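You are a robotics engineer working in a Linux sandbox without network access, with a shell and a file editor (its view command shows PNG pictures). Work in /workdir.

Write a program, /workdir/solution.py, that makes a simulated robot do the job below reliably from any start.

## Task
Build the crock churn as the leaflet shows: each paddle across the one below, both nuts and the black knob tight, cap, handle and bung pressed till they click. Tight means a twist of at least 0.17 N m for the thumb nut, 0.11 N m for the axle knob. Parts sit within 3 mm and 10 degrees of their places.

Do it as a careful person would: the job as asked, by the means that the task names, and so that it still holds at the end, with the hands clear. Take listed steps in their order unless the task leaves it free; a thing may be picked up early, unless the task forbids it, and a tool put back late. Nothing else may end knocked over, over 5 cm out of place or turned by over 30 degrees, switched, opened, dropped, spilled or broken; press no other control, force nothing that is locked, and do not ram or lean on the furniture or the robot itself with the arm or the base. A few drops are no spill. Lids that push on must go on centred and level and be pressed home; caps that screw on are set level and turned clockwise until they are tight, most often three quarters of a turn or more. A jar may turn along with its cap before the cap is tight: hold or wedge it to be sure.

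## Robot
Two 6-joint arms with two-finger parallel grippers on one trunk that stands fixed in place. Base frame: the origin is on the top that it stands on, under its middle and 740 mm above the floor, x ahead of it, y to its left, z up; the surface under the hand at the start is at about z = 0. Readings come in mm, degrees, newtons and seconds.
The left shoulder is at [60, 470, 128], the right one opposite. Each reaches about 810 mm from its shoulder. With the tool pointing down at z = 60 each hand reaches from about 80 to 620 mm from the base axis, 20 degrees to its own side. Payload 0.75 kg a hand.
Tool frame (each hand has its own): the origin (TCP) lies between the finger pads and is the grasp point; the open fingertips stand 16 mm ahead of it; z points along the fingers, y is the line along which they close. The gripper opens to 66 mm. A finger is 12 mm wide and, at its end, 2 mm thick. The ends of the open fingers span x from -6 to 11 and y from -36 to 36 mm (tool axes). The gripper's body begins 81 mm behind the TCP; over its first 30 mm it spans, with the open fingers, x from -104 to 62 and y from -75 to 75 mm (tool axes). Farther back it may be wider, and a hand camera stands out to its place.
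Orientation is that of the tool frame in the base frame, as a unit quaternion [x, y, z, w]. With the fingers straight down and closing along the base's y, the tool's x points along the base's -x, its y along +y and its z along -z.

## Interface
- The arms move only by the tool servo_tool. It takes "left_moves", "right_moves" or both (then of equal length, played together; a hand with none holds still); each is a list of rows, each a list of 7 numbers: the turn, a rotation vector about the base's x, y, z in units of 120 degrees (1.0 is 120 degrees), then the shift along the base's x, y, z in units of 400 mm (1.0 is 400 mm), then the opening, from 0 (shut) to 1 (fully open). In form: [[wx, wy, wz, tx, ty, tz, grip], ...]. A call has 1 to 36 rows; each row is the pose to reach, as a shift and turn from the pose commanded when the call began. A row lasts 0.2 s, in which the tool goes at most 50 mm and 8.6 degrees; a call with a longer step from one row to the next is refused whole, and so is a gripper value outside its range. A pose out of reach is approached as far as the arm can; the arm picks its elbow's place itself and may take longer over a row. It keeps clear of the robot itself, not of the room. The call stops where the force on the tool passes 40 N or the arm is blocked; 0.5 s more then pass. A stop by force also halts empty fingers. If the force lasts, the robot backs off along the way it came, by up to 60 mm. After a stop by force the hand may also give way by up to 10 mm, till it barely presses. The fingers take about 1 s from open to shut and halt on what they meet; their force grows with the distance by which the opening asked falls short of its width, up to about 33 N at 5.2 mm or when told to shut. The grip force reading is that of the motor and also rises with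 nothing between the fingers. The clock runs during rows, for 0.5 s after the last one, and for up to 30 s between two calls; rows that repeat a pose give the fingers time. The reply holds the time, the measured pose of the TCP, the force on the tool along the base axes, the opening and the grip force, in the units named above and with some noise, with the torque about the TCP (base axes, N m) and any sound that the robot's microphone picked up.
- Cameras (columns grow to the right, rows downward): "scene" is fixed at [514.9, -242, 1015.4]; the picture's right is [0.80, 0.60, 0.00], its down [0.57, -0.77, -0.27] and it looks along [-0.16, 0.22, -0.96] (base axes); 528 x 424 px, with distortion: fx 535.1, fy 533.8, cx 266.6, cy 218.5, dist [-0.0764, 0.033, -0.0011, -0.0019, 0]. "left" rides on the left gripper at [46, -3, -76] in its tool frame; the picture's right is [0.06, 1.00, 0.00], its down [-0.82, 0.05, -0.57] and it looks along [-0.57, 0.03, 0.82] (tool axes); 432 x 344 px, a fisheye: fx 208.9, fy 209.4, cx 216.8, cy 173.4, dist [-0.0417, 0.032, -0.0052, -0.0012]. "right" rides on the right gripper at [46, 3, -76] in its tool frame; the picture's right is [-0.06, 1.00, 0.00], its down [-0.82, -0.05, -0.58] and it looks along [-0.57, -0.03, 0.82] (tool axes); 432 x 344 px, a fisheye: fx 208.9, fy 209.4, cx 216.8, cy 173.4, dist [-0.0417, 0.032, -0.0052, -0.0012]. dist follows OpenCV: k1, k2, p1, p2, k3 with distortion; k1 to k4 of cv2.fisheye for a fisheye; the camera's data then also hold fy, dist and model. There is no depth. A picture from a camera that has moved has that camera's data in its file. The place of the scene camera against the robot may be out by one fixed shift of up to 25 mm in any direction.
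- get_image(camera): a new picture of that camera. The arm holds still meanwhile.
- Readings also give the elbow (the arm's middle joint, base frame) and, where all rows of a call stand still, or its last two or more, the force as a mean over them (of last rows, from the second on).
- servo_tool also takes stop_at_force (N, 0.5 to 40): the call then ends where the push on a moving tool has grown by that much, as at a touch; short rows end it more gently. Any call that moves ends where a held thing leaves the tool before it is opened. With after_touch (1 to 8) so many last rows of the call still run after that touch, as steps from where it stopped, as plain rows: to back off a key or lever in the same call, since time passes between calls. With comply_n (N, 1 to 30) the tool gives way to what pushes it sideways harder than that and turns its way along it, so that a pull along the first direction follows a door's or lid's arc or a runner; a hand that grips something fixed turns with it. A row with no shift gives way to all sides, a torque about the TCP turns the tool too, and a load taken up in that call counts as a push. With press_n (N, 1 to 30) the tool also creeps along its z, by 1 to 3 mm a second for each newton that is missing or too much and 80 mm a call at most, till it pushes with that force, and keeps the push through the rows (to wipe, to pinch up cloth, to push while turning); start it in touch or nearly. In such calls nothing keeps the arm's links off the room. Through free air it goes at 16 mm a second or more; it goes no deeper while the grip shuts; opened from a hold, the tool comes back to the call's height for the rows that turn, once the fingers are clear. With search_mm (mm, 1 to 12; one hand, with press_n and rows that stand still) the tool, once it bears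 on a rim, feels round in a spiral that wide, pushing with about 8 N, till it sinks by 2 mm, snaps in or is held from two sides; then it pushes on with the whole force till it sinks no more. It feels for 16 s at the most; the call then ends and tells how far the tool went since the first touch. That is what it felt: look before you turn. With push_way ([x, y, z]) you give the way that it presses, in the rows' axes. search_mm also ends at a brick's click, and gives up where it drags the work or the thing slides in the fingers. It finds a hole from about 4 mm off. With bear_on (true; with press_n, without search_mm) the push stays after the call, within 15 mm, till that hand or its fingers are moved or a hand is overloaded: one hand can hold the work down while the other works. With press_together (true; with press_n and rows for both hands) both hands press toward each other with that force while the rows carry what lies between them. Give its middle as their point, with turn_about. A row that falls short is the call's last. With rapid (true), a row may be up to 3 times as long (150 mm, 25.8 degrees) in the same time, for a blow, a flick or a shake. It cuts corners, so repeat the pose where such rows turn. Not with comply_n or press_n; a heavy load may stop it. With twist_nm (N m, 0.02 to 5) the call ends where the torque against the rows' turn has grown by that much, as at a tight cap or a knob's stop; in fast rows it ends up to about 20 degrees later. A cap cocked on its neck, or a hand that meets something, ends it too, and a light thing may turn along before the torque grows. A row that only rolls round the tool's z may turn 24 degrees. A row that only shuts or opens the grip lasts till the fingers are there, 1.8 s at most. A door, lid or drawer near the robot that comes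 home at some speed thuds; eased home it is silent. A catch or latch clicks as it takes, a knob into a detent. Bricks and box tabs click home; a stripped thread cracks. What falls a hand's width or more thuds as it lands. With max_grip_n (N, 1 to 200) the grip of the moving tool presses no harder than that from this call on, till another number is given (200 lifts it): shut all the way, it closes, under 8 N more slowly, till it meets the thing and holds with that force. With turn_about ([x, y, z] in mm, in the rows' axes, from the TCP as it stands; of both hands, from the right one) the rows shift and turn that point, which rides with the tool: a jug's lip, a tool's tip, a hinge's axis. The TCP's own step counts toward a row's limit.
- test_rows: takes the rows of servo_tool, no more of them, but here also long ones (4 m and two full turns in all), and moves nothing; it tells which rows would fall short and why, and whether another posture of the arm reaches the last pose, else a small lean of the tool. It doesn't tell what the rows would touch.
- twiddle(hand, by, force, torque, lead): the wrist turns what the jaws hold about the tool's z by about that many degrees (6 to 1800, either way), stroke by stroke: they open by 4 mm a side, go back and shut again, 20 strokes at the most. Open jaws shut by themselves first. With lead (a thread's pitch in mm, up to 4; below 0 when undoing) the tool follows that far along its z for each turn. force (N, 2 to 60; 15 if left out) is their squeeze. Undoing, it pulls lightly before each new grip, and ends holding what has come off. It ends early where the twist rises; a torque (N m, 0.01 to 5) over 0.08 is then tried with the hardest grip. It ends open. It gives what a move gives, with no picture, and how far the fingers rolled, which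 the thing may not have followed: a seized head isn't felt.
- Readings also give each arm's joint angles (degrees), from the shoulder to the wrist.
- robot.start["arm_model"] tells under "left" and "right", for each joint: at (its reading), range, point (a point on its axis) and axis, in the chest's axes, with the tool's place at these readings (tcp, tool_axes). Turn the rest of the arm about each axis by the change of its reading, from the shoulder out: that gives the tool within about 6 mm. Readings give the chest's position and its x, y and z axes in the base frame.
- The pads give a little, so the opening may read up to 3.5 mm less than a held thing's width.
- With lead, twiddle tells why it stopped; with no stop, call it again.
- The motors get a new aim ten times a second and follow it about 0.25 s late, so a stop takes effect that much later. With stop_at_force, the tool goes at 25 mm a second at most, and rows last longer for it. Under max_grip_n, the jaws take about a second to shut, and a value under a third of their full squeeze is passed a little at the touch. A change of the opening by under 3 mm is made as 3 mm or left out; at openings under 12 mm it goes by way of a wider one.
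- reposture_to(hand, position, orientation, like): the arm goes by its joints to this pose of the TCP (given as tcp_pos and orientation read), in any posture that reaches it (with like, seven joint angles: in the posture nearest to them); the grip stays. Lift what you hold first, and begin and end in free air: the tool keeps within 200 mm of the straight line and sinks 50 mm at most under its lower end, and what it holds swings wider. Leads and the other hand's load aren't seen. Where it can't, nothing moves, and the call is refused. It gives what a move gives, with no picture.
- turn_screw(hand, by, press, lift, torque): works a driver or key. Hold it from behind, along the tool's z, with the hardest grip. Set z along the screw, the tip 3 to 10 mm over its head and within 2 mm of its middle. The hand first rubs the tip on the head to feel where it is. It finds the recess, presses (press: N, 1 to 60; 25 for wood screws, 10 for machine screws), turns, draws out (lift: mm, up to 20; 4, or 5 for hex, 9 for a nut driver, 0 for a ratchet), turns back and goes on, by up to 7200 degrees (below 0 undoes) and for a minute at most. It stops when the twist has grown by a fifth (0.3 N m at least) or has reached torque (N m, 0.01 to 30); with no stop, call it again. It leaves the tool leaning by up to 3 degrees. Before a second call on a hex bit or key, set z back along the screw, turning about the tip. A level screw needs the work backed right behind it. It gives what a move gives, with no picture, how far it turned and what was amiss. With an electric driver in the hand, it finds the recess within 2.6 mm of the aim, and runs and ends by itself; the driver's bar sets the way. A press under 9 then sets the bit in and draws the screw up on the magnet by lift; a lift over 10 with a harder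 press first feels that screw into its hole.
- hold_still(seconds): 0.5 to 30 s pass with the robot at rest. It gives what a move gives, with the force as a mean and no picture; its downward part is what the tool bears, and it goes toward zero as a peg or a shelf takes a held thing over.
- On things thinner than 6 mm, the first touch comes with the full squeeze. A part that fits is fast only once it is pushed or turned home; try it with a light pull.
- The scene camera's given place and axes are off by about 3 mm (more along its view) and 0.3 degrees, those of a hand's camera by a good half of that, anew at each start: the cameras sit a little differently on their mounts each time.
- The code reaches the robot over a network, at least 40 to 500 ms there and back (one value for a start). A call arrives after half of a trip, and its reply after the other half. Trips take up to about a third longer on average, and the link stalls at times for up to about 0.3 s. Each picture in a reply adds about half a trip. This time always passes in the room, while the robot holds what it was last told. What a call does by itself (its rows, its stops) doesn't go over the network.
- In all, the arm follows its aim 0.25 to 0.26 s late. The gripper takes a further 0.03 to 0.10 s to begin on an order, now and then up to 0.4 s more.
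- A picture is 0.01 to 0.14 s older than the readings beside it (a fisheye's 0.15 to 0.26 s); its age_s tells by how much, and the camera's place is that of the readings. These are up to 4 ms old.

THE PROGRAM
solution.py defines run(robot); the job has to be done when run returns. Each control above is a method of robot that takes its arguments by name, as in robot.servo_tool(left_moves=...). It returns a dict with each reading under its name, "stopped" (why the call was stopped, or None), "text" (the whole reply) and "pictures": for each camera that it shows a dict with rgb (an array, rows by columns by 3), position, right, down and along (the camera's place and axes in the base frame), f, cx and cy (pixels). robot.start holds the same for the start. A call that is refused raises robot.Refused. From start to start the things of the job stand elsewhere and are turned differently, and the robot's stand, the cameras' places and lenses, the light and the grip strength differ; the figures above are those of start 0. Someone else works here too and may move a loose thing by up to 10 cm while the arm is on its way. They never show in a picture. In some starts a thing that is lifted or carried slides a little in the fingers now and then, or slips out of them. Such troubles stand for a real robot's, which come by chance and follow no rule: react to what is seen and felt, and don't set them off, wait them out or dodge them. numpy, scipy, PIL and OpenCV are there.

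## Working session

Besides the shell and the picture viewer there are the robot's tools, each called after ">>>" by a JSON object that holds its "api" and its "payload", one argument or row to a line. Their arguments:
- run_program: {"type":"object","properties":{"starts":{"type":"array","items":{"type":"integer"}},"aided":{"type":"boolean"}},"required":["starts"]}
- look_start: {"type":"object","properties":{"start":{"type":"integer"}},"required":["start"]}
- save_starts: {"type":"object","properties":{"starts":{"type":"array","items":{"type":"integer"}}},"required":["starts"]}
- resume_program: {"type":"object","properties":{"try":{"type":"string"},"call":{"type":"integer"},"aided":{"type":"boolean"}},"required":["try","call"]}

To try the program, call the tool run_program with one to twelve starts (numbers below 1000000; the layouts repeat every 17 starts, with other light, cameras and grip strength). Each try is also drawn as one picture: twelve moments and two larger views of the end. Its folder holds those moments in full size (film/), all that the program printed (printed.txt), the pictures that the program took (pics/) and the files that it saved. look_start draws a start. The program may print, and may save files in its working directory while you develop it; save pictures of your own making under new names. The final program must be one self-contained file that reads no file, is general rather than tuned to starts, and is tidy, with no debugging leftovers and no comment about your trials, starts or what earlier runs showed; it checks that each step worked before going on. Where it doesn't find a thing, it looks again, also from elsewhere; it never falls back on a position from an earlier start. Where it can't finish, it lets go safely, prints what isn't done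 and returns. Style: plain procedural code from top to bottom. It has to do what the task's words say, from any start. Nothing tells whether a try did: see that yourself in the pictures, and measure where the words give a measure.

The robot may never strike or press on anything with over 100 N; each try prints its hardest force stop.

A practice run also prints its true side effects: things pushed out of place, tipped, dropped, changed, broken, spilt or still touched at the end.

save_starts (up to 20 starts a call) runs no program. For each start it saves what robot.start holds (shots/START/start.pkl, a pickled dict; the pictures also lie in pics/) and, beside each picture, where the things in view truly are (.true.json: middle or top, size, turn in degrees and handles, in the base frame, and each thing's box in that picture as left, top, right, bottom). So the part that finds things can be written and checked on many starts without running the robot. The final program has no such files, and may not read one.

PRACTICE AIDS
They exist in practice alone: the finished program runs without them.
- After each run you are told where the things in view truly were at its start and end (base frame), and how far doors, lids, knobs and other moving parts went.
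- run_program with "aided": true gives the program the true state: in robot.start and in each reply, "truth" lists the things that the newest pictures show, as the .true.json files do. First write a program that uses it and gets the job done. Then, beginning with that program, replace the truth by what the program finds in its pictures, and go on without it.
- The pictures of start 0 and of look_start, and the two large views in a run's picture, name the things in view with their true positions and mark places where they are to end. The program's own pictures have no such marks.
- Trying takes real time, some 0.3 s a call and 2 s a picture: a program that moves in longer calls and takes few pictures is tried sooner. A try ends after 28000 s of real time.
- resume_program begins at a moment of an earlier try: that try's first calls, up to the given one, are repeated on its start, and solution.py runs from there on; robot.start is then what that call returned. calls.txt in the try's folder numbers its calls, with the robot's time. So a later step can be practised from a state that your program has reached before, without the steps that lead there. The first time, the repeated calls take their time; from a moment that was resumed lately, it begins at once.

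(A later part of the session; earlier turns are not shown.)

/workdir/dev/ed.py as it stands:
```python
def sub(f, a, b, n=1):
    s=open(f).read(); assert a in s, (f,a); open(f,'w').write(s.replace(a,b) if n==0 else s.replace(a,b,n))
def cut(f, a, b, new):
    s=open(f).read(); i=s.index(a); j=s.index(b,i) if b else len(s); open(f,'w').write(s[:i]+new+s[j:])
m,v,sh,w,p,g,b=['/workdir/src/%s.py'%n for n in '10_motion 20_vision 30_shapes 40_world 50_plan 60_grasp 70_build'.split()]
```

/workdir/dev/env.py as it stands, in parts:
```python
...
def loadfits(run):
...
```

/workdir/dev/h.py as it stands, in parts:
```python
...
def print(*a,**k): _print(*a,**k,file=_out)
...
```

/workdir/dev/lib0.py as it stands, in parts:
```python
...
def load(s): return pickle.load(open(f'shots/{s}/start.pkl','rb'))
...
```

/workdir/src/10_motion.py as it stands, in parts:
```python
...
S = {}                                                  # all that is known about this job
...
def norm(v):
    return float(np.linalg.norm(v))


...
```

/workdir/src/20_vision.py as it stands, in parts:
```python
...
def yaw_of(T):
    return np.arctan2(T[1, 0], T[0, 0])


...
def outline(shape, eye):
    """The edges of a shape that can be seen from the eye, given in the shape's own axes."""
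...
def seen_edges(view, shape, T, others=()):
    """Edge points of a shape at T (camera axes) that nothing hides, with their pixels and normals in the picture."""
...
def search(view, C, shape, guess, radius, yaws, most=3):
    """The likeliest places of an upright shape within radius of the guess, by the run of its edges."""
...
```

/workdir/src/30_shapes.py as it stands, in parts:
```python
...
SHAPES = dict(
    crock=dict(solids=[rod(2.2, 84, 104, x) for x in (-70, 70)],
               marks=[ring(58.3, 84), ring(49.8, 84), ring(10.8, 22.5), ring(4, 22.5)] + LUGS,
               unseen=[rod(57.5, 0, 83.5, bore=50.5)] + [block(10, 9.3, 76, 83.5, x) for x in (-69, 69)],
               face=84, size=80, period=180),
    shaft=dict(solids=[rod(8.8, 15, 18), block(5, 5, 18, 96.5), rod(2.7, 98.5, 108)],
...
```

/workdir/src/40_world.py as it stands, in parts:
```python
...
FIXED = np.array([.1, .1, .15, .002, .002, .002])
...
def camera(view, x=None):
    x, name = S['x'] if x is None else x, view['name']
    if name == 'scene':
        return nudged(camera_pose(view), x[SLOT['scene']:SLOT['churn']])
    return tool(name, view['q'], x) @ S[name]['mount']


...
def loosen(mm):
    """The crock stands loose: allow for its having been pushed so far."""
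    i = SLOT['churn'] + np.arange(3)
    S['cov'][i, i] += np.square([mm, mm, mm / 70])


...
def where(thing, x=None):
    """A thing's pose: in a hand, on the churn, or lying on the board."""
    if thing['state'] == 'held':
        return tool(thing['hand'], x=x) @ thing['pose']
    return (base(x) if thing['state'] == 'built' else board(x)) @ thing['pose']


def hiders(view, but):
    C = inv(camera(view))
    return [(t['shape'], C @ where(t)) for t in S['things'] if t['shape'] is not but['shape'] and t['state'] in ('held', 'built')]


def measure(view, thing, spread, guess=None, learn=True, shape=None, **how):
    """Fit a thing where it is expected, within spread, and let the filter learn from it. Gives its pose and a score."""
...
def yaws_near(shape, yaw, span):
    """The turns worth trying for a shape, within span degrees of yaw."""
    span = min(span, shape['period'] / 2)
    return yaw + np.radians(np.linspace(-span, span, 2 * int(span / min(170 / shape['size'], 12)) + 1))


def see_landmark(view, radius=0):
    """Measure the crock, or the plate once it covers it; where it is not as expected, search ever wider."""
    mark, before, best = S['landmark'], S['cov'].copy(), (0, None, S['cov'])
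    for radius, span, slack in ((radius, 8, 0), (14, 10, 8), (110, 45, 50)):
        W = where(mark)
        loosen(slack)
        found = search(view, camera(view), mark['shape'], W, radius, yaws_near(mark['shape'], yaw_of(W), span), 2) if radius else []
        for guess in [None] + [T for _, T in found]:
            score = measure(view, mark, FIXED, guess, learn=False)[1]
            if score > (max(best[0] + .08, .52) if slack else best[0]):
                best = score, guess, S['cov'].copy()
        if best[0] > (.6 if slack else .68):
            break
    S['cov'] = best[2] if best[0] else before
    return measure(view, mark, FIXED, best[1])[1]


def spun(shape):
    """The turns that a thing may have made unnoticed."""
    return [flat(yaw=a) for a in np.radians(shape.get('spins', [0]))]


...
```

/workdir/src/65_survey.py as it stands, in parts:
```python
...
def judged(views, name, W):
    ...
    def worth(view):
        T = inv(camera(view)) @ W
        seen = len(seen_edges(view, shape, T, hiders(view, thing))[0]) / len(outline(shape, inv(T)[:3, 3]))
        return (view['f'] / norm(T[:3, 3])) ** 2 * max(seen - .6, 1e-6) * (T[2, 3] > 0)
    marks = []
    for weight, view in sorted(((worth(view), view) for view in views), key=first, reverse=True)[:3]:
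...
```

```bash
cd /workdir && ./show 030_start221 1290 1572 150 | grep -v "askew\|set_jaws" | head -170
```

```text
1290.2 #635 dip h 0.0 at 0.5 err -0.61 -0.05 -> tool [2.7 48.5 137.3 | tilt -1.2 -1.3 yaw -136.6] Fz -1 
1294.0 #637 roll by 76 roll -78.7 Tz 0.12 gap 24.4 gf 8.9 tool [2.0 46.0 137.0 | tilt -1.4 -1.5 yaw 147.7] 
1295.9 #638 roll by 76 roll -3.1 Tz 0.18 gap 24.4 gf 9.2 tool [0.1 45.2 137.0 | tilt -1.4 -1.3 yaw 72.0] 
1297.7 #639 roll by 76 roll 72.7 Tz 0.15 gap 24.4 gf 8.8 tool [-1.2 47.1 136.8 | tilt -1.4 -1.0 yaw -4.1] 
1299.5 #640 roll by 76 roll 149.0 Tz 0.16 gap 24.4 gf 8.2 tool [0.1 48.4 136.5 | tilt -1.3 -1.0 yaw -80.2] 
1303.0 #642 roll by -102 roll 48.7 Tz -0.12 gap 37.4 gf 0.1 tool [-0.3 48.0 136.8 | tilt -1.3 -1.2 yaw 19.9] 
1305.0 #643 roll by -102 roll -52.3 Tz -0.13 gap 37.4 gf 0.1 tool [-0.2 46.1 137.0 | tilt -1.5 -1.4 yaw 121.2] 
1307.0 #644 roll by -102 roll -154.2 Tz -0.12 gap 37.4 gf 0.0 tool [0.7 47.4 133.7 | tilt -1.4 -1.1 yaw -136.9] 
1307.0 #645 see_landmark 0.80 [285.8  28.   47.5   8.5]
1307.0 #645 see_built knob 0.54 [-0.1 45.8 122.0 | tilt 1.1 0.7 yaw -0.0]
1310.6 #646 dip h 7.0 at 8.3 err 1.71 0.81 -> tool [0.3 47.5 144.9 | tilt -2.2 -2.6 yaw -137.6] Fz 2 
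1312.7 #647 dip h 0.0 at -1.3 err -0.42 0.34 -> tool [2.0 48.2 135.4 | tilt -1.2 -1.2 yaw -137.6] Fz 0 
1317.0 #649 roll by 76 roll -78.8 Tz 0.20 gap 22.8 gf 8.7 tool [3.9 45.0 134.8 | tilt -1.2 -1.6 yaw 147.6] 
1318.9 #650 roll by 76 roll -3.0 Tz 0.17 gap 22.8 gf 8.9 tool [-0.5 44.5 134.8 | tilt -1.5 -1.5 yaw 71.5] 
1320.7 #651 roll by 76 roll 72.7 Tz 0.17 gap 22.8 gf 8.9 tool [-3.3 48.5 134.9 | tilt -1.3 -0.7 yaw -4.6] 
1322.6 #652 roll by 76 roll 148.9 Tz 0.14 gap 22.8 gf 9.3 tool [-0.4 51.8 134.4 | tilt -0.8 -0.2 yaw -80.9] 
1326.0 #654 roll by -102 roll 48.7 Tz -0.18 gap 36.8 gf 0.1 tool [-2.4 48.0 135.9 | tilt -1.3 -1.3 yaw 19.4] 
1328.1 #655 roll by -102 roll -52.6 Tz -0.11 gap 36.8 gf 0.1 tool [0.2 45.8 136.4 | tilt -1.3 -1.2 yaw 121.1] 
1330.1 #656 roll by -102 roll -154.1 Tz -0.13 gap 36.8 gf 0.0 tool [1.0 47.2 132.7 | tilt -1.3 -0.8 yaw -137.3] 
1330.1 #657 see_landmark 0.76 [283.   27.5  44.4   8.5]
1330.1 #657 see_built knob 0.55 [-0.6 45.1 122.4 | tilt -0.2 0.2 yaw -0.0]
1334.0 #658 dip h 7.0 at 8.0 err 0.58 0.12 -> tool [1.0 47.1 144.7 | tilt -1.7 -2.2 yaw -134.0] Fz -1 
1336.1 #659 dip h 0.0 at -0.0 err -0.63 0.19 -> tool [1.7 47.7 136.7 | tilt -1.2 -1.2 yaw -134.2] Fz -1 
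1340.2 #661 roll by 76 roll -78.6 Tz 0.12 gap 23.8 gf 8.8 tool [1.8 46.0 136.7 | tilt -1.3 -1.1 yaw 150.4] 
1342.1 #662 roll by 76 roll -3.2 Tz 0.19 gap 23.8 gf 9.2 tool [-0.4 45.0 136.4 | tilt -1.4 -1.0 yaw 74.8] 
1343.9 #663 roll by 76 roll 72.8 Tz 0.15 gap 23.8 gf 8.8 tool [-1.1 46.4 136.5 | tilt -1.3 -0.6 yaw -1.3] 
1345.8 #664 roll by 76 roll 148.8 Tz 0.16 gap 23.8 gf 9.1 tool [-0.2 47.8 136.1 | tilt -1.0 -0.7 yaw -77.4] 
1349.4 #666 roll by -102 roll 48.3 Tz -0.12 gap 36.8 gf 0.0 tool [-0.7 47.1 136.4 | tilt -1.0 -0.7 yaw 23.0] 
1351.5 #667 roll by -102 roll -52.6 Tz -0.09 gap 36.8 gf 0.1 tool [-0.3 44.6 136.8 | tilt -1.2 -1.1 yaw 124.1] 
1353.6 #668 roll by -102 roll -154.4 Tz -0.12 gap 36.8 gf 0.0 tool [1.3 46.6 132.0 | tilt -1.0 -0.6 yaw -134.0] 
1353.6 #669 see_landmark 0.76 [283.1  27.1  44.3   8.5]
1353.6 #669 see_built knob 0.53 [-0.7 45.3 121.3 | tilt 0.3 1.1 yaw -0.0]
1357.4 #670 dip h 7.0 at 6.0 err 0.37 -0.10 -> tool [1.2 47.2 142.6 | tilt -1.5 -2.0 yaw -133.6] Fz -2 
1359.5 #671 dip h 0.0 at 0.1 err 0.24 -0.60 -> tool [1.5 46.8 136.8 | tilt -1.2 -1.5 yaw -133.7] Fz 2 
1363.6 #673 roll by 76 roll -78.6 Tz 0.13 gap 24.4 gf 9.3 tool [1.0 46.8 135.1 | tilt -1.3 -1.1 yaw 150.4] 
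1365.5 #674 roll by 76 roll -3.1 Tz 0.12 gap 24.4 gf 10.0 tool [0.2 46.1 134.9 | tilt -1.2 -0.7 yaw 74.8] 
1367.4 #675 roll by 76 roll 72.5 Tz 0.17 gap 24.4 gf 9.4 tool [-0.3 46.9 135.0 | tilt -1.0 -0.7 yaw -1.1] 
1369.2 #676 roll by 76 roll 149.0 Tz 0.16 gap 24.4 gf 10.0 tool [0.3 47.2 134.9 | tilt -1.0 -0.8 yaw -77.5] 
1372.7 #678 roll by -102 roll 48.8 Tz -0.16 gap 37.4 gf 0.0 tool [-0.7 47.4 135.9 | tilt -1.3 -0.9 yaw 22.8] 
1374.7 #679 roll by -102 roll -52.3 Tz -0.12 gap 37.4 gf 0.1 tool [-1.1 44.6 137.0 | tilt -1.3 -1.2 yaw 124.0] 
1376.8 #680 roll by -102 roll -154.1 Tz -0.13 gap 37.4 gf 0.0 tool [0.1 46.4 131.9 | tilt -1.3 -0.9 yaw -134.2] 
1376.8 #681 see_landmark 0.76 [282.8  27.7  44.5   8.5]
1376.8 #681 see_built knob 0.57 [-0.0 45.7 119.4 | tilt 1.3 1.0 yaw -0.0]
1380.4 #682 dip h 7.0 at 5.9 err 0.34 0.02 -> tool [1.7 47.6 142.6 | tilt -1.3 -1.8 yaw -134.6] Fz -1 
1382.5 #683 dip h 0.0 at 0.0 err -1.34 1.06 -> tool [2.1 49.3 136.8 | tilt -0.9 -0.7 yaw -134.6] Fz -0 
1385.3 #685 roll by 11 roll -143.7 Tz 0.20 gap 23.6 gf 33.0 tool [3.3 48.5 136.9 | tilt -0.9 -0.9 yaw -144.7] 
1386.6 #686 roll by 11 roll -132.4 Tz 0.16 gap 23.6 gf 33.6 tool [3.3 47.8 137.0 | tilt -1.0 -0.9 yaw -155.9] 
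1387.8 #687 roll by 11 roll -121.2 Tz 0.16 gap 23.6 gf 32.5 tool [3.6 47.4 137.0 | tilt -1.1 -1.1 yaw -167.1] 
1389.3 #688 roll by 11 roll -110.2 Tz 0.16 gap 23.4 gf 33.4 tool [3.8 46.8 136.8 | tilt -1.3 -1.0 yaw -177.9] 
1390.6 #689 roll by 11 roll -99.8 Tz 0.17 gap 23.4 gf 33.0 tool [3.8 46.5 136.9 | tilt -1.1 -1.0 yaw 171.6] 
1391.8 #690 roll by 11 roll -88.3 Tz 0.16 gap 23.4 gf 33.0 tool [3.7 46.1 137.0 | tilt -1.1 -1.2 yaw 160.0] 
1393.0 #691 roll by 11 roll -77.4 Tz 0.21 gap 23.4 gf 33.0 tool [3.6 45.7 137.0 | tilt -1.1 -1.1 yaw 149.2] 
1394.3 #692 roll by 3 roll -74.3 Tz 0.18 gap 23.4 gf 33.0 tool [3.5 45.8 136.9 | tilt -1.2 -1.0 yaw 146.1] 
1395.6 #693 roll by 11 roll -63.7 Tz 0.21 gap 23.4 gf 33.1 tool [3.1 45.3 137.0 | tilt -1.1 -1.0 yaw 135.4] 
1396.8 #694 roll by 3 roll -60.2 Tz 0.16 gap 23.4 gf 32.4 tool [2.8 45.2 137.0 | tilt -1.1 -1.0 yaw 131.9] 
1398.1 #695 roll by 11 roll -49.4 Tz 0.15 gap 23.4 gf 33.1 tool [2.5 45.3 136.9 | tilt -1.2 -0.9 yaw 121.1] 
1399.4 #696 roll by 11 roll -38.5 Tz 0.15 gap 23.4 gf 32.8 tool [1.2 45.1 136.9 | tilt -0.9 -0.9 yaw 109.9] 
1400.7 #697 roll by 11 roll -27.5 Tz 0.12 gap 23.4 gf 32.9 tool [0.6 45.1 136.9 | tilt -0.9 -1.0 yaw 98.9] 
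1401.9 #698 roll by 11 roll -16.5 Tz 0.16 gap 23.4 gf 33.5 tool [0.2 45.3 136.6 | tilt -1.1 -0.9 yaw 88.0] 
1403.2 #699 roll by 11 roll -5.7 Tz 0.17 gap 23.4 gf 32.8 tool [-0.4 45.4 136.5 | tilt -1.2 -0.9 yaw 77.1] 
1404.4 #700 roll by 11 roll 5.2 Tz 0.15 gap 23.4 gf 32.9 tool [-0.9 45.4 136.4 | tilt -1.1 -0.8 yaw 66.1] 
1405.6 #701 roll by 11 roll 16.1 Tz 0.16 gap 23.4 gf 32.5 tool [-1.6 45.7 136.6 | tilt -1.3 -0.8 yaw 55.2] 
1406.8 #702 roll by 11 roll 27.3 Tz 0.18 gap 23.4 gf 33.1 tool [-2.0 46.2 136.7 | tilt -1.3 -0.7 yaw 44.0] 
1408.0 #703 roll by 11 roll 38.0 Tz 0.16 gap 23.4 gf 33.0 tool [-2.4 46.5 136.7 | tilt -1.2 -0.6 yaw 33.2] 
1409.3 #704 roll by 11 roll 49.0 Tz 0.13 gap 23.4 gf 33.1 tool [-2.7 47.1 136.7 | tilt -1.3 -0.5 yaw 22.2] 
1410.5 #705 roll by 11 roll 60.4 Tz 0.15 gap 23.4 gf 32.7 tool [-2.9 47.8 136.9 | tilt -1.4 -0.3 yaw 10.8] 
1411.8 #706 roll by 11 roll 70.9 Tz 0.20 gap 23.2 gf 33.1 tool [-3.1 48.3 136.8 | tilt -1.3 -0.4 yaw 0.2] 
1413.0 #707 roll by 3 roll 74.0 Tz 0.24 gap 23.2 gf 32.8 tool [-3.2 48.4 136.4 | tilt -1.3 -0.4 yaw -2.9] 
1414.2 #708 roll by 3 roll 77.2 Tz 0.20 gap 23.2 gf 33.5 tool [-3.2 48.5 136.3 | tilt -1.3 -0.2 yaw -6.1] 
1415.5 #709 roll by 3 roll 80.1 Tz 0.21 gap 23.4 gf 33.1 tool [-3.2 48.7 136.3 | tilt -1.2 -0.4 yaw -9.1] 
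1416.7 #710 roll by 3 roll 82.9 Tz 0.20 gap 23.4 gf 32.8 tool [-3.1 48.7 136.3 | tilt -1.3 -0.4 yaw -11.9] 
1418.0 #711 roll by 3 roll 86.1 Tz 0.23 gap 23.4 gf 32.8 tool [-3.1 48.9 136.3 | tilt -1.2 -0.4 yaw -15.1] 
1419.2 #712 roll by 3 roll 88.8 Tz 0.20 gap 23.4 gf 32.9 tool [-3.0 49.2 136.5 | tilt -1.2 -0.3 yaw -17.8] 
1420.6 #713 roll by 3 roll 92.1 Tz 0.23 gap 23.2 gf 32.7 tool [-3.0 49.4 136.4 | tilt -1.0 -0.4 yaw -21.2] 
1421.8 #714 roll by 3 roll 95.0 Tz 0.17 gap 23.2 gf 32.8 tool [-2.9 49.5 136.4 | tilt -1.1 -0.4 yaw -24.0] 
1423.1 #715 roll by 11 roll 105.7 Tz 0.23 gap 23.2 gf 32.9 tool [-2.6 50.1 136.4 | tilt -0.9 -0.3 yaw -34.8] 
1424.4 #716 roll by 3 roll 109.0 Tz 0.21 gap 23.2 gf 32.3 tool [-2.4 50.2 136.4 | tilt -1.0 -0.3 yaw -38.1] 
1425.7 #717 roll by 3 roll 112.1 Tz 0.18 gap 23.2 gf 33.0 tool [-2.4 50.3 136.3 | tilt -0.9 -0.3 yaw -41.2] 
1426.9 #718 roll by 11 roll 123.3 Tz 0.15 gap 23.2 gf 32.7 tool [-1.8 50.3 136.3 | tilt -0.9 -0.1 yaw -52.3] 
1428.2 #719 roll by 11 roll 133.9 Tz 0.20 gap 23.2 gf 32.8 tool [-1.4 51.0 136.3 | tilt -0.8 -0.2 yaw -63.0] 
1429.4 #720 roll by 3 roll 137.0 Tz 0.18 gap 23.2 gf 33.3 tool [-1.2 51.0 136.2 | tilt -0.8 -0.2 yaw -66.0] 
1430.9 #721 roll by 11 roll 148.4 Tz 0.16 gap 23.2 gf 33.0 tool [-0.5 51.0 136.0 | tilt -0.9 -0.4 yaw -77.3] 
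1434.5 #723 roll by -101 roll 47.7 Tz -0.11 gap 37.4 gf 0.1 tool [-1.5 47.8 137.5 | tilt -0.9 -0.8 yaw 23.2] 
1436.6 #724 roll by -101 roll -52.6 Tz -0.12 gap 37.4 gf 0.1 tool [-0.3 45.2 138.0 | tilt -1.3 -1.1 yaw 124.1] 
1438.6 #725 roll by -101 roll -154.2 Tz -0.12 gap 37.4 gf 0.0 tool [1.5 48.3 131.8 | tilt -0.9 -0.4 yaw -134.4] 
1438.6 #726 see_landmark 0.80 [278.7  26.4  40.    8.5]
1438.6 #726 see_built knob 0.53 [-0.2 45.3 119.2 | tilt -0.0 0.7 yaw 0.0]
1442.2 #727 dip h 7.0 at 7.8 err 0.40 0.57 -> tool [1.0 47.7 144.4 | tilt -1.5 -1.9 yaw -129.9] Fz 1 
1444.3 #728 dip h 0.0 at -1.0 err -0.87 0.76 -> tool [1.5 48.4 135.8 | tilt -1.1 -0.6 yaw -129.9] Fz -0 
1447.2 #730 roll by 11 roll -143.6 Tz 0.21 gap 22.9 gf 33.2 tool [1.8 47.4 135.8 | tilt -1.1 -0.8 yaw -140.4] 
1448.4 #731 roll by 3 roll -140.6 Tz 0.20 gap 22.9 gf 33.2 tool [1.9 47.3 135.8 | tilt -1.1 -0.8 yaw -143.4] 
1449.6 #732 roll by 3 roll -137.8 Tz 0.18 gap 22.9 gf 33.2 tool [2.0 47.3 135.8 | tilt -1.1 -0.7 yaw -146.2] 
1450.9 #733 roll by 11 roll -126.6 Tz 0.19 gap 23.1 gf 33.2 tool [2.2 47.1 135.8 | tilt -1.1 -0.8 yaw -157.4] 
1452.2 #734 roll by 11 roll -115.4 Tz 0.14 gap 22.9 gf 33.4 tool [2.3 46.8 135.8 | tilt -1.2 -1.0 yaw -168.5] 
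1453.7 #735 roll by 11 roll -104.5 Tz 0.19 gap 22.9 gf 33.0 tool [2.4 46.5 135.7 | tilt -1.3 -1.0 yaw -179.3] 
1454.9 #736 roll by 11 roll -93.6 Tz 0.19 gap 22.9 gf 32.5 tool [2.5 46.3 135.8 | tilt -1.2 -0.9 yaw 169.7] 
1456.1 #737 roll by 11 roll -82.3 Tz 0.17 gap 22.9 gf 33.2 tool [2.5 46.4 135.8 | tilt -1.4 -0.8 yaw 158.6] 
1457.4 #738 roll by 11 roll -71.6 Tz 0.12 gap 22.9 gf 32.7 tool [2.3 46.3 135.8 | tilt -1.2 -0.9 yaw 147.7] 
1458.7 #739 roll by 11 roll -60.7 Tz 0.11 gap 22.9 gf 33.5 tool [2.1 46.0 135.7 | tilt -1.3 -0.8 yaw 136.8] 
1459.9 #740 roll by 11 roll -49.6 Tz 0.13 gap 22.9 gf 33.2 tool [1.7 45.7 135.8 | tilt -1.2 -0.8 yaw 125.7] 
1461.2 #741 roll by 11 roll -38.4 Tz 0.15 gap 22.9 gf 33.4 tool [1.4 45.5 135.6 | tilt -1.3 -0.6 yaw 114.5] 
1462.4 #742 roll by 11 roll -27.8 Tz 0.12 gap 22.9 gf 33.3 tool [0.9 45.1 135.8 | tilt -1.3 -0.6 yaw 103.8] 
1463.6 #743 roll by 11 roll -16.6 Tz 0.20 gap 22.9 gf 33.0 tool [0.6 45.0 135.8 | tilt -1.2 -0.4 yaw 92.6] 
1464.8 #744 roll by 3 roll -13.4 Tz 0.17 gap 22.9 gf 32.9 tool [0.4 45.0 135.8 | tilt -1.3 -0.4 yaw 89.4] 
1466.0 #745 roll by 11 roll -2.9 Tz 0.18 gap 22.9 gf 33.3 tool [-0.1 45.2 135.4 | tilt -1.2 -0.4 yaw 78.9] 
1467.3 #746 roll by 11 roll 8.1 Tz 0.14 gap 22.9 gf 32.6 tool [-0.4 45.2 135.3 | tilt -1.2 -0.5 yaw 67.8] 
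1468.5 #747 roll by 11 roll 19.2 Tz 0.14 gap 22.9 gf 32.5 tool [-0.6 45.5 135.4 | tilt -1.2 -0.3 yaw 56.6] 
1469.8 #748 roll by 11 roll 30.0 Tz 0.19 gap 22.9 gf 33.4 tool [-0.9 45.8 135.5 | tilt -1.2 -0.4 yaw 45.8] 
1471.1 #749 roll by 11 roll 41.1 Tz 0.16 gap 22.9 gf 32.6 tool [-1.3 46.0 135.4 | tilt -1.2 -0.2 yaw 34.7] 
1472.4 #750 roll by 11 roll 51.7 Tz 0.18 gap 22.9 gf 33.6 tool [-1.6 46.3 135.4 | tilt -1.1 -0.2 yaw 24.0] 
1473.6 #751 roll by 11 roll 62.6 Tz 0.18 gap 22.9 gf 32.7 tool [-1.7 46.8 135.5 | tilt -1.1 -0.2 yaw 13.0] 
1474.8 #752 roll by 11 roll 73.7 Tz 0.15 gap 22.9 gf 33.2 tool [-1.8 47.1 135.5 | tilt -0.9 -0.1 yaw 1.8] 
1476.1 #753 roll by 11 roll 84.9 Tz 0.17 gap 22.9 gf 33.5 tool [-1.6 47.3 135.3 | tilt -1.0 -0.2 yaw -9.3] 
1477.3 #754 roll by 11 roll 95.9 Tz 0.17 gap 22.9 gf 33.2 tool [-1.6 47.7 135.3 | tilt -1.0 -0.2 yaw -20.4] 
1478.5 #755 roll by 11 roll 106.7 Tz 0.21 gap 22.9 gf 33.1 tool [-1.4 48.3 135.3 | tilt -0.8 -0.3 yaw -31.2] 
1479.8 #756 roll by 3 roll 110.1 Tz 0.17 gap 22.9 gf 33.0 tool [-1.4 48.3 135.3 | tilt -0.9 -0.2 yaw -34.6] 
1481.0 #757 roll by 11 roll 121.0 Tz 0.18 gap 22.9 gf 33.0 tool [-1.2 48.6 135.3 | tilt -0.9 -0.2 yaw -45.5] 
1482.2 #758 roll by 11 roll 132.0 Tz 0.17 gap 22.9 gf 32.9 tool [-0.9 48.4 135.3 | tilt -0.9 -0.3 yaw -56.4] 
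1483.5 #759 roll by 11 roll 142.9 Tz 0.13 gap 22.9 gf 33.1 tool [-0.6 48.5 135.3 | tilt -0.8 -0.3 yaw -67.4] 
1484.8 #760 roll by 11 roll 154.1 Tz 0.14 gap 22.9 gf 33.1 tool [-0.3 48.8 135.2 | tilt -0.7 -0.3 yaw -78.6] 
1488.3 #762 roll by -103 roll 52.0 Tz -0.08 gap 37.0 gf 0.0 tool [-0.6 46.7 137.0 | tilt -1.1 -0.9 yaw 23.7] 
1490.4 #763 roll by -103 roll -50.7 Tz -0.15 gap 37.0 gf 0.1 tool [1.1 43.2 137.2 | tilt -1.2 -1.1 yaw 126.7] 
1492.4 #764 roll by -103 roll -154.1 Tz -0.13 gap 37.0 gf 0.1 tool [1.4 46.0 134.3 | tilt -1.0 -0.5 yaw -129.9] 
1492.4 #765 see_landmark 0.82 [277.3  26.5  38.2   8.4]
1492.4 #765 see_built knob 0.55 [-0.3 45.3 118.3 | tilt -0.2 0.2 yaw 0.0]
1496.1 #766 dip h 7.0 at 8.4 err 1.68 -1.79 -> tool [1.9 45.4 145.1 | tilt -1.2 -2.0 yaw -127.8] Fz 1 
1498.2 #767 dip h 0.0 at 0.8 err -2.38 1.00 -> tool [2.1 49.8 137.6 | tilt -0.9 -0.3 yaw -128.0] Fz -1 
1501.3 #769 roll by 11 roll -143.3 Tz 0.17 gap 23.4 gf 32.7 tool [3.0 48.7 137.5 | tilt -0.9 -0.5 yaw -138.8] 
1502.5 #770 roll by 11 roll -132.3 Tz 0.17 gap 23.4 gf 32.7 tool [3.5 48.2 137.5 | tilt -1.1 -0.6 yaw -149.6] 
1503.8 #771 roll by 11 roll -121.5 Tz 0.19 gap 23.4 gf 33.1 tool [3.7 47.5 137.6 | tilt -1.0 -0.7 yaw -160.5] 
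1505.0 #772 roll by 11 roll -110.7 Tz 0.21 gap 23.2 gf 32.5 tool [3.9 47.1 137.6 | tilt -0.9 -0.7 yaw -171.2] 
1506.2 #773 roll by 3 roll -107.9 Tz 0.18 gap 23.2 gf 33.0 tool [4.0 46.9 137.5 | tilt -0.9 -0.8 yaw -174.1] 
1507.5 #774 roll by 11 roll -96.5 Tz 0.15 gap 23.2 gf 33.1 tool [4.0 46.5 137.5 | tilt -1.0 -0.7 yaw 174.6] 
1508.7 #775 roll by 11 roll -85.2 Tz 0.16 gap 23.2 gf 32.6 tool [4.1 46.1 137.5 | tilt -1.0 -0.9 yaw 163.3] 
1510.0 #776 roll by 11 roll -74.6 Tz 0.19 gap 23.2 gf 32.8 tool [3.6 45.3 137.5 | tilt -1.0 -0.7 yaw 152.6] 
1511.2 #777 roll by 11 roll -63.4 Tz 0.17 gap 23.2 gf 32.7 tool [3.2 45.1 137.6 | tilt -1.1 -0.8 yaw 141.5] 
1512.5 #778 roll by 11 roll -52.5 Tz 0.12 gap 23.2 gf 32.6 tool [2.6 44.6 137.6 | tilt -1.0 -0.8 yaw 130.5] 
1513.8 #779 roll by 11 roll -41.6 Tz 0.15 gap 23.2 gf 33.0 tool [2.1 44.3 137.5 | tilt -1.1 -0.8 yaw 119.5] 
1515.0 #780 roll by 11 roll -30.4 Tz 0.19 gap 23.2 gf 33.4 tool [1.1 43.9 137.5 | tilt -1.1 -1.0 yaw 108.3] 
1516.3 #781 roll by 11 roll -19.9 Tz 0.16 gap 23.2 gf 33.3 tool [0.4 43.9 137.6 | tilt -1.0 -0.8 yaw 97.6] 
1517.6 #782 roll by 11 roll -8.7 Tz 0.16 gap 23.2 gf 32.8 tool [-0.3 43.8 137.6 | tilt -1.2 -0.7 yaw 86.4] 
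1518.9 #783 roll by 11 roll 1.9 Tz 0.18 gap 23.2 gf 33.1 tool [-1.1 43.9 137.4 | tilt -1.1 -0.7 yaw 75.7] 
1520.1 #784 roll by 11 roll 13.2 Tz 0.14 gap 23.2 gf 32.8 tool [-1.8 44.5 137.5 | tilt -1.2 -0.7 yaw 64.4] 
1521.3 #785 roll by 11 roll 24.3 Tz 0.17 gap 23.2 gf 32.9 tool [-2.4 44.5 137.5 | tilt -1.2 -0.6 yaw 53.2] 
1522.6 #786 roll by 11 roll 34.9 Tz 0.20 gap 23.2 gf 32.3 tool [-3.1 45.2 137.5 | tilt -1.2 -0.4 yaw 42.5] 
1523.9 #787 roll by 11 roll 46.2 Tz 0.14 gap 23.2 gf 32.8 tool [-3.6 45.8 137.2 | tilt -1.3 -0.3 yaw 31.2] 
1525.1 #788 roll by 11 roll 56.9 Tz 0.16 gap 23.2 gf 33.0 tool [-3.8 46.4 137.4 | tilt -1.2 -0.1 yaw 20.4] 
1526.4 #789 roll by 11 roll 68.0 Tz 0.18 gap 23.2 gf 33.2 tool [-4.1 47.1 137.1 | tilt -1.3 0.1 yaw 9.3] 
1527.6 #790 roll by 11 roll 79.1 Tz 0.19 gap 23.2 gf 32.7 tool [-4.1 47.8 137.0 | tilt -1.3 0.1 yaw -1.8] 
1529.0 #791 roll by 11 roll 90.4 Tz 0.21 gap 23.2 gf 32.9 tool [-4.2 48.7 137.4 | tilt -1.2 0.2 yaw -13.1] 
1530.3 #792 roll by 3 roll 93.2 Tz 0.22 gap 23.2 gf 32.9 tool [-4.3 48.9 137.4 | tilt -1.2 0.2 yaw -16.0] 
1531.5 #793 roll by 3 roll 95.8 Tz 0.19 gap 23.2 gf 32.8 tool [-4.3 49.0 137.4 | tilt -1.0 0.2 yaw -18.8] 
1532.8 #794 roll by 11 roll 106.8 Tz 0.17 gap 23.2 gf 33.1 tool [-3.8 49.4 136.9 | tilt -0.8 0.3 yaw -29.7] 
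1534.0 #795 roll by 11 roll 118.3 Tz 0.18 gap 23.2 gf 33.2 tool [-3.2 50.1 137.1 | tilt -0.9 0.3 yaw -41.1] 
1535.3 #796 roll by 11 roll 129.4 Tz 0.20 gap 23.2 gf 33.4 tool [-2.7 50.6 136.9 | tilt -0.8 0.3 yaw -52.3] 
1536.6 #797 roll by 11 roll 140.3 Tz 0.16 gap 23.2 gf 33.3 tool [-2.1 50.9 137.0 | tilt -0.9 0.4 yaw -63.1] 
1537.8 #798 roll by 11 roll 151.2 Tz 0.17 gap 23.2 gf 32.2 tool [-1.3 51.0 136.6 | tilt -0.6 0.3 yaw -74.0] 
1541.3 #800 roll by -102 roll 49.9 Tz -0.11 gap 37.4 gf 0.0 tool [-2.3 47.3 137.7 | tilt -0.9 -0.3 yaw 27.3] 
1543.3 #801 roll by -102 roll -51.7 Tz -0.11 gap 37.4 gf 0.1 tool [0.1 45.7 137.8 | tilt -1.0 -0.5 yaw 129.3] 
1545.3 #802 roll by -102 roll -154.2 Tz -0.15 gap 37.4 gf 0.0 tool [1.0 48.0 133.3 | tilt -1.0 0.1 yaw -128.1] 
1545.3 #803 see_landmark 0.79 [273.7  25.6  34.9   8.4]
1545.3 #803 see_built knob 0.53 [-0.1 45.0 117.4 | tilt -0.2 0.3 yaw 0.0]
1549.0 #804 dip h 7.0 at 7.2 err 1.49 -0.63 -> tool [1.2 45.9 143.9 | tilt -1.3 -1.7 yaw -124.7] Fz 1 
1551.0 #805 dip h 0.0 at 1.1 err -0.30 0.35 -> tool [1.4 47.6 137.9 | tilt -1.2 -0.5 yaw -125.0] Fz 0 
1553.9 #807 roll by 11 roll -143.4 Tz 0.20 gap 23.8 gf 33.1 tool [1.2 46.9 137.7 | tilt -1.2 -0.7 yaw -135.5] 
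1555.2 #808 roll by 3 roll -140.3 Tz 0.16 gap 23.8 gf 33.2 tool [1.2 46.9 137.7 | tilt -1.3 -0.7 yaw -138.6] 
1556.4 #809 roll by 11 roll -129.5 Tz 0.12 gap 23.8 gf 33.1 tool [1.5 46.9 137.7 | tilt -1.3 -0.7 yaw -149.3] 
1557.6 #810 roll by 11 roll -118.6 Tz 0.26 gap 23.8 gf 33.1 tool [1.5 47.1 137.7 | tilt -1.3 -0.7 yaw -160.1] 
1558.9 #811 roll by 3 roll -115.4 Tz 0.28 gap 23.8 gf 32.9 tool [1.4 47.0 137.7 | tilt -1.3 -0.5 yaw -163.3] 
1560.2 #812 roll by 3 roll -112.6 Tz 0.29 gap 23.8 gf 33.5 tool [1.4 47.0 137.7 | tilt -1.4 -0.5 yaw -166.1] 
```

```bash
cd /workdir && cat > dev/t1.py <<'E'
exec(open('/workdir/dev/env.py').read())
L=pickle.load(open('/workdir/runs/030_start220/log.pkl','rb'))
for i in range(375,384):
    n,k,o=L[i]
    if n!='servo_tool': continue
    h='left' if 'left_moves' in k else 'right'
    print(i,h,{a:(np.array(b)[[0,-1]].round(3).tolist() if 'moves' in a else np.round(b,2)) for a,b in k.items()})
    print('   ',o[h+'_tcp_pos'],o[h+'_joint angles'],o[h+'_wrist_force'],o[h+'_wrist_torque'],o['stopped'],{a:b for a,b in o.items() if not a.startswith(('left_','right_','chest')) and a not in('text','pictures','stopped')})
print(L[0][2]['arm_model']['left']['range'])
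E
python dev/t1.py
```

```text
375 right {'right_moves': [[0.0, 0.001, -0.092, 0.0, 0.0, 0.0, 0.0], [0.0, 0.001, -0.092, 0.0, 0.0, 0.0, 0.0]], 'turn_about': array([-0.65,  2.41,  0.03])}
    [371.8, -112.8, 123.6] [48.7, 25.3, 0.0, 74.4, 0.4, 81.3, 134.4] [2.1, 1.2, 1.2] [0.18, -0.08, 0.12] None {'time_s': 694.4, "right joints allow a turn about the tool's z of": [40.0, -310.0]}
376 right {'right_moves': [[0.0, 0.001, -0.092, 0.0, 0.0, 0.0, 0.0], [0.0, 0.001, -0.092, 0.0, 0.0, 0.0, 0.0]], 'turn_about': array([-0.18,  2.49,  0.04])}
    [371.4, -112.7, 123.6] [48.8, 25.3, 0.0, 74.4, 0.4, 81.3, 145.3] [8.0, 7.6, 3.9] [0.03, 0.08, 0.12] None {'time_s': 695.3, "right joints allow a turn about the tool's z of": [30.0, -320.0]}
377 right {'right_moves': [[0.0, 0.001, -0.092, 0.0, 0.0, 0.0, 0.0], [0.0, 0.001, -0.092, 0.0, 0.0, 0.0, 0.0]], 'turn_about': array([0.3 , 2.48, 0.04])}
    [370.7, -112.3, 123.6] [48.8, 25.2, 0.0, 74.6, 0.4, 81.2, 156.4] [1.5, 0.6, 0.7] [0.14, 0.01, 0.14] None {'time_s': 696.2, "right joints allow a turn about the tool's z of": [10.0, -330.0]}
378 right {'right_moves': [[0.0, 0.0, 0.0, 0.0, 0.0, 0.0, 0.568], [0.0, 0.0, 0.0, 0.0, 0.0, 0.0, 0.568]], 'max_grip_n': np.int64(200)}
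    [371.8, -111.7, 122.1] [48.8, 25.2, 0.0, 74.8, 0.4, 80.6, 156.6] [7.7, 7.4, 0.8] [-0.01, 0.11, 0.08] None {'time_s': 697.3, "right joints allow a turn about the tool's z of": [10.0, -330.0]}
379 right {'right_moves': [[-0.001, -0.003, 0.173, 0.0, 0.0, 0.0, 0.568], [-0.003, -0.013, 0.866, 0.0, 0.0, 0.0, 0.568]], 'turn_about': array([0.77, 2.38, 0.04])}
    [391.8, -127.6, 126.2] [46.3, 25.2, 0.0, 74.1, -1.0, 81.0, 53.6] [0.7, -9.8, 0.5] [0.02, 0.02, -0.3] None {'time_s': 699.0, "right joints allow a turn about the tool's z of": [120.0, -220.0]}
380 right {'right_moves': [[-0.001, -0.003, 0.173, 0.0, 0.0, 0.0, 0.568], [-0.003, -0.013, 0.866, 0.0, 0.0, 0.0, 0.568]], 'turn_about': array([-2.49,  0.17, -0.01])}
    [389.0, -120.1, 127.8] [47.0, 25.3, 0.0, 73.6, -0.7, 80.5, -50.3] [4.9, -3.4, 0.1] [-0.02, 0.09, -0.08] None {'time_s': 700.7, "right joints allow a turn about the tool's z of": [220.0, -120.0]}
381 right {'right_moves': [[-0.001, -0.003, 0.173, 0.0, 0.0, 0.0, 0.568], [-0.003, -0.013, 0.866, 0.0, 0.0, 0.0, 0.568]], 'turn_about': array([ 0.43, -2.46, -0.03])}
    [367.0, -107.4, 124.9] [49.5, 25.1, 0.0, 74.4, 0.5, 81.0, -154.3] [5.1, 7.4, 2.5] [-0.08, 0.04, -0.09] None {'time_s': 702.5, "right joints allow a turn about the tool's z of": [330.0, -20.0]}
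383 right {'right_moves': [[0.01, -0.009, 0.0, 0.005, 0.005, 0.053, 0.568], [0.006, -0.005, 0.0, 0.003, 0.003, 0.059, 0.568]]}
    [366.5, -108.6, 143.3] [49.5, 24.3, 0.0, 72.2, 0.4, 84.0, -154.6] [-3.3, -4.1, -3.5] [-0.04, -0.09, -0.05] None {'time_s': 704.9, "right joints allow a turn about the tool's z of": [330.0, -20.0]}
[[-175.0, 175.0], [-104.0, 70.0], [0.0, 0.0], [2.0, 178.0], [-175.0, 175.0], [-105.0, 126.0], [-175.0, 175.0]]
```

```bash
cd /workdir && cp -r src dev/src_old6 && cat > /tmp/e1.py <<'E'
exec(open('/workdir/dev/ed.py').read())
sv='/workdir/src/65_survey.py'; rn='/workdir/src/80_run.py'
cut(w,"def see_landmark(view, radius=0):","def spun(shape):",'''def in_sight(view, thing, W):
    """The share of a thing's edges that the view would show if it stood at W."""
    T, shape = inv(camera(view)) @ W, thing['shape']
    return len(seen_edges(view, shape, T, hiders(view, thing))[0]) / len(outline(shape, inv(T)[:3, 3])) * (T[2, 3] > 0)


def see_landmark(view, radius=0):
    """Measure the crock, or the plate once it covers it; where it is not as expected, search ever wider."""
    mark, before, best = S['landmark'], S['cov'].copy(), (0, None, S['cov'])
    for radius, span, slack, enough in ((radius, 8, 0, .68), (14, 10, 8, .5), (110, 45, 50, 0)):
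        W = where(mark)
        loosen(slack)
        found = search(view, camera(view), mark['shape'], W, radius, yaws_near(mark['shape'], yaw_of(W), span), 2) if radius else []
        for guess in [None] + [T for _, T in found]:
            T, score = measure(view, mark, FIXED, guess, learn=False)
            if (score > max(best[0] + .08, .52) and in_sight(view, mark, T) > .4) if slack else score > best[0]:
                best = score, guess, S['cov'].copy()
        if best[0] > enough:
            break
    S['cov'] = best[2] if best[0] else before
    return measure(view, mark, FIXED, best[1])[1]


''')
sub(sv,'''        T = inv(camera(view)) @ W
        seen = len(seen_edges(view, shape, T, hiders(view, thing))[0]) / len(outline(shape, inv(T)[:3, 3]))
        return (view['f'] / norm(T[:3, 3])) ** 2 * max(seen - .6, 1e-6) * (T[2, 3] > 0)
''','''        return (view['f'] / norm((camera(view) - W)[:3, 3])) ** 2 * max(in_sight(view, thing, W) - .6, 1e-6)
''')
E
python /tmp/e1.py; cat > dev/t1.py <<'E'
exec(open('/workdir/dev/env.py').read())
import collections
for run in ['030_start208','030_start221','030_start215','030_start217','030_start207']:
    L,F=loadfits(run)
    last={}
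    for f in F:
        if f['name'] in('crock','plate') and f['cam']!='scene': last[f['call'],f['name']]=f
    out=[]
    for (c,n),f in last.items():
        sh=SHAPES[n]; s=len(seen_edges(f['view'],sh,f['T'],f['others'])[0])/len(outline(sh,inv(f['T'])[:3,3]))
        out.append('%d%s %.2f/%.2f'%(c,n[0],s,f['score']))
    print(run,' '.join(out[:70]))
E
python dev/t1.py
```

```text
030_start208 10c 0.92/0.80 15c 0.77/0.82 37p 0.63/0.51 51c 0.84/0.78 54c 0.72/0.69 60c 0.87/0.76 88c 0.62/0.68 91c 0.63/0.74 98c 0.78/0.76 124c 0.65/0.69 127c 0.62/0.74 133c 0.65/0.77 160c 0.58/0.71 163c 0.57/0.74 171c 0.77/0.76 197c 0.68/0.76 200c 0.62/0.78 206c 0.68/0.83 208p 0.78/0.72 211p 0.70/0.67 215p 0.60/0.70 217p 0.60/0.71 217c 0.00/0.00 220p 0.60/0.66 220c 0.00/0.00 226p 0.87/0.76 226c 0.04/0.65 258p 0.55/0.71 258c 0.04/0.52 261p 0.52/0.71 261c 0.03/0.36 266p 0.53/0.71 278p 0.51/0.69 290p 0.54/0.69 302p 0.51/0.69 314p 0.55/0.73 326p 0.55/0.73 338p 0.54/0.70 374p 0.54/0.73 385p 0.69/0.84 399p 0.46/0.86 399c 0.00/0.00 402p 0.45/0.84 402c 0.00/0.00 407p 0.44/0.71 422p 0.47/0.77 438p 0.40/0.73 452p 0.42/0.75 466p 0.42/0.76 479p 0.41/0.73 491p 0.42/0.75 528p 0.42/0.73 544p 0.67/0.88 573p 0.52/0.81 576p 0.50/0.82 582p 0.70/0.82 614p 0.50/0.77 617p 0.54/0.79 627p 0.69/0.75 639p 0.74/0.77 671p 0.29/0.81 674p 0.29/0.82 677p 0.31/0.83 686p 0.61/0.82 717p 0.51/0.81 720p 0.41/0.84 725p 0.23/0.85 739p 0.23/0.87 751p 0.22/0.86 763p 0.22/0.88
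030_start221 10c 0.91/0.81 15c 0.86/0.77 37p 1.00/0.47 48c 0.86/0.74 51c 0.73/0.68 57c 0.89/0.73 71c 0.64/0.74 74c 0.63/0.77 80c 0.77/0.77 91c 0.66/0.77 94c 0.61/0.78 100c 0.79/0.78 111c 0.56/0.77 114c 0.52/0.80 119c 0.53/0.77 122c 0.52/0.80 130c 0.81/0.79 142c 0.60/0.80 145c 0.60/0.81 148c 0.61/0.79 151c 0.60/0.83 154c 0.59/0.79 157c 0.61/0.78 160c 0.61/0.80 168c 0.81/0.76 170p 0.71/0.76 173p 0.62/0.75 177p 0.51/0.69 179p 0.51/0.70 179c 0.04/0.65 182p 0.51/0.70 182c 0.02/0.00 188p 0.76/0.81 188c 0.07/0.61 217p 0.65/0.80 217c 0.06/0.62 220p 0.57/0.75 220c 0.02/0.00 225p 0.42/0.76 237p 0.41/0.78 249p 0.42/0.78 262p 0.41/0.77 275p 0.41/0.75 287p 0.42/0.74 299p 0.41/0.74 336p 0.41/0.75 353p 0.79/0.77 379p 0.51/0.78 379c 0.04/0.59 382p 0.43/0.79 382c 0.00/0.00 387p 0.37/0.74 399p 0.37/0.75 411p 0.37/0.76 423p 0.36/0.76 433p 0.38/0.75 445p 0.37/0.75 457p 0.37/0.75 497p 0.36/0.76 516p 0.52/0.82 529p 0.55/0.73 532p 0.54/0.73 538p 0.75/0.75 549p 0.48/0.69 552p 0.50/0.71 562p 0.72/0.74 573p 0.76/0.75 585p 0.32/0.81 588p 0.33/0.86 595p 0.58/0.81
030_start215 9c 0.91/0.81 14c 0.92/0.77 36p 0.51/0.55 50c 0.85/0.78 53c 0.72/0.64 59c 0.84/0.74 86c 0.61/0.66 89c 0.62/0.68 95c 0.77/0.76 121c 0.61/0.68 124c 0.61/0.71 130c 0.68/0.80 158c 0.57/0.72 161c 0.58/0.70 169c 0.79/0.73 197c 0.64/0.74 200c 0.62/0.74 206c 0.70/0.78 208p 0.74/0.65 211p 0.69/0.59 215p 0.59/0.65 217p 0.59/0.66 217c 0.00/0.00 220p 0.59/0.64 220c 0.00/0.00 227p 0.85/0.75 227c 0.04/0.65 259p 0.54/0.69 259c 0.05/0.49 262p 0.52/0.74 262c 0.04/0.41 267p 0.49/0.80 279p 0.56/0.76 317p 0.47/0.81 329p 0.48/0.77 341p 0.49/0.77 353p 0.46/0.80 365p 0.49/0.79 379p 0.50/0.74 411p 0.63/0.72 424p 0.51/0.85 424c 0.01/0.00 427p 0.48/0.87 427c 0.00/0.00 432p 0.40/0.73 446p 0.39/0.72 484p 0.40/0.73 496p 0.40/0.71 508p 0.40/0.74 522p 0.40/0.72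 534p 0.40/0.72 570p 0.40/0.75 586p 0.68/0.84 616p 0.53/0.74 619p 0.50/0.81 625p 0.69/0.82 658p 0.52/0.71 661p 0.53/0.76 671p 0.76/0.77 705p 0.30/0.84 708p 0.33/0.84 715p 0.61/0.83 746p 0.50/0.78 749p 0.42/0.81 754p 0.23/0.84 768p 0.19/0.85 782p 0.21/0.86 794p 0.19/0.88 806p 0.25/0.81 844p 0.23/0.87
030_start217 10c 0.89/0.83 15c 0.88/0.72 37p 0.92/0.83 54c 0.87/0.77 57c 0.72/0.65 63c 0.89/0.70 89p 0.37/0.43 117c 0.62/0.63 120c 0.63/0.69 126c 0.79/0.76 152c 0.65/0.70 155c 0.61/0.69 163c 0.70/0.75 190c 0.56/0.68 193c 0.58/0.70 199c 0.82/0.74 226c 0.68/0.73 229c 0.70/0.74 237c 0.70/0.84 239p 0.76/0.65 242p 0.69/0.56 246p 0.60/0.64 248p 0.60/0.64 248c 0.00/0.00 251p 0.60/0.66 251c 0.00/0.00 255p 0.60/0.62 255c 0.05/0.57 263p 0.89/0.25 267p 0.00/0.00 271p 0.00/0.00 278p 0.05/0.36 280p 0.15/0.39 282p 0.10/0.36 289p 0.22/0.31 293p 0.24/0.30 297p 0.22/0.30 301p 0.23/0.30
030_start207 10c 0.92/0.80 15c 0.85/0.83 37p 0.63/0.87 53c 0.85/0.77 56c 0.72/0.74 62c 0.87/0.75 89c 0.62/0.71 92c 0.62/0.75 98c 0.78/0.79 124c 0.65/0.75 127c 0.63/0.77 135c 0.68/0.82 162c 0.57/0.71 165c 0.56/0.80 173c 0.79/0.75 200c 0.63/0.73 203c 0.61/0.76 209c 0.72/0.80 211p 0.79/0.78 214p 0.69/0.77 218p 0.58/0.70 220p 0.58/0.73 220c 0.06/0.63 223p 0.58/0.68 223c 0.35/0.64 228p 0.58/0.72 228c 0.00/0.00 231p 0.58/0.69 231c 0.00/0.00 234p 0.58/0.71 234c 0.00/0.00 237p 0.58/0.70 237c 0.00/0.00 240p 0.58/0.70 240c 0.00/0.00 243p 0.58/0.69 243c 0.00/0.00 246p 0.58/0.68 246c 0.00/0.00 249p 0.58/0.70 249c 0.00/0.00 254p 0.58/0.68 262p 0.80/0.81 265p 0.69/0.76 269p 0.58/0.59 271p 0.58/0.70 271c 0.00/0.00 274p 0.58/0.72 274c 0.00/0.00 277p 0.58/0.70 277c 0.00/0.00 281p 0.58/0.72 281c 0.00/0.00 284p 0.58/0.72 284c 0.00/0.00 287p 0.58/0.70 287c 0.00/0.00 290p 0.58/0.71 290c 0.00/0.00 293p 0.58/0.70 293c 0.00/0.00 296p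 0.58/0.72 296c 0.00/0.00 299p 0.58/0.71 299c 0.00/0.00 304p 0.58/0.70 312p 0.79/0.78 315p 0.69/0.77 319p 0.59/0.71 321p 0.59/0.72
```

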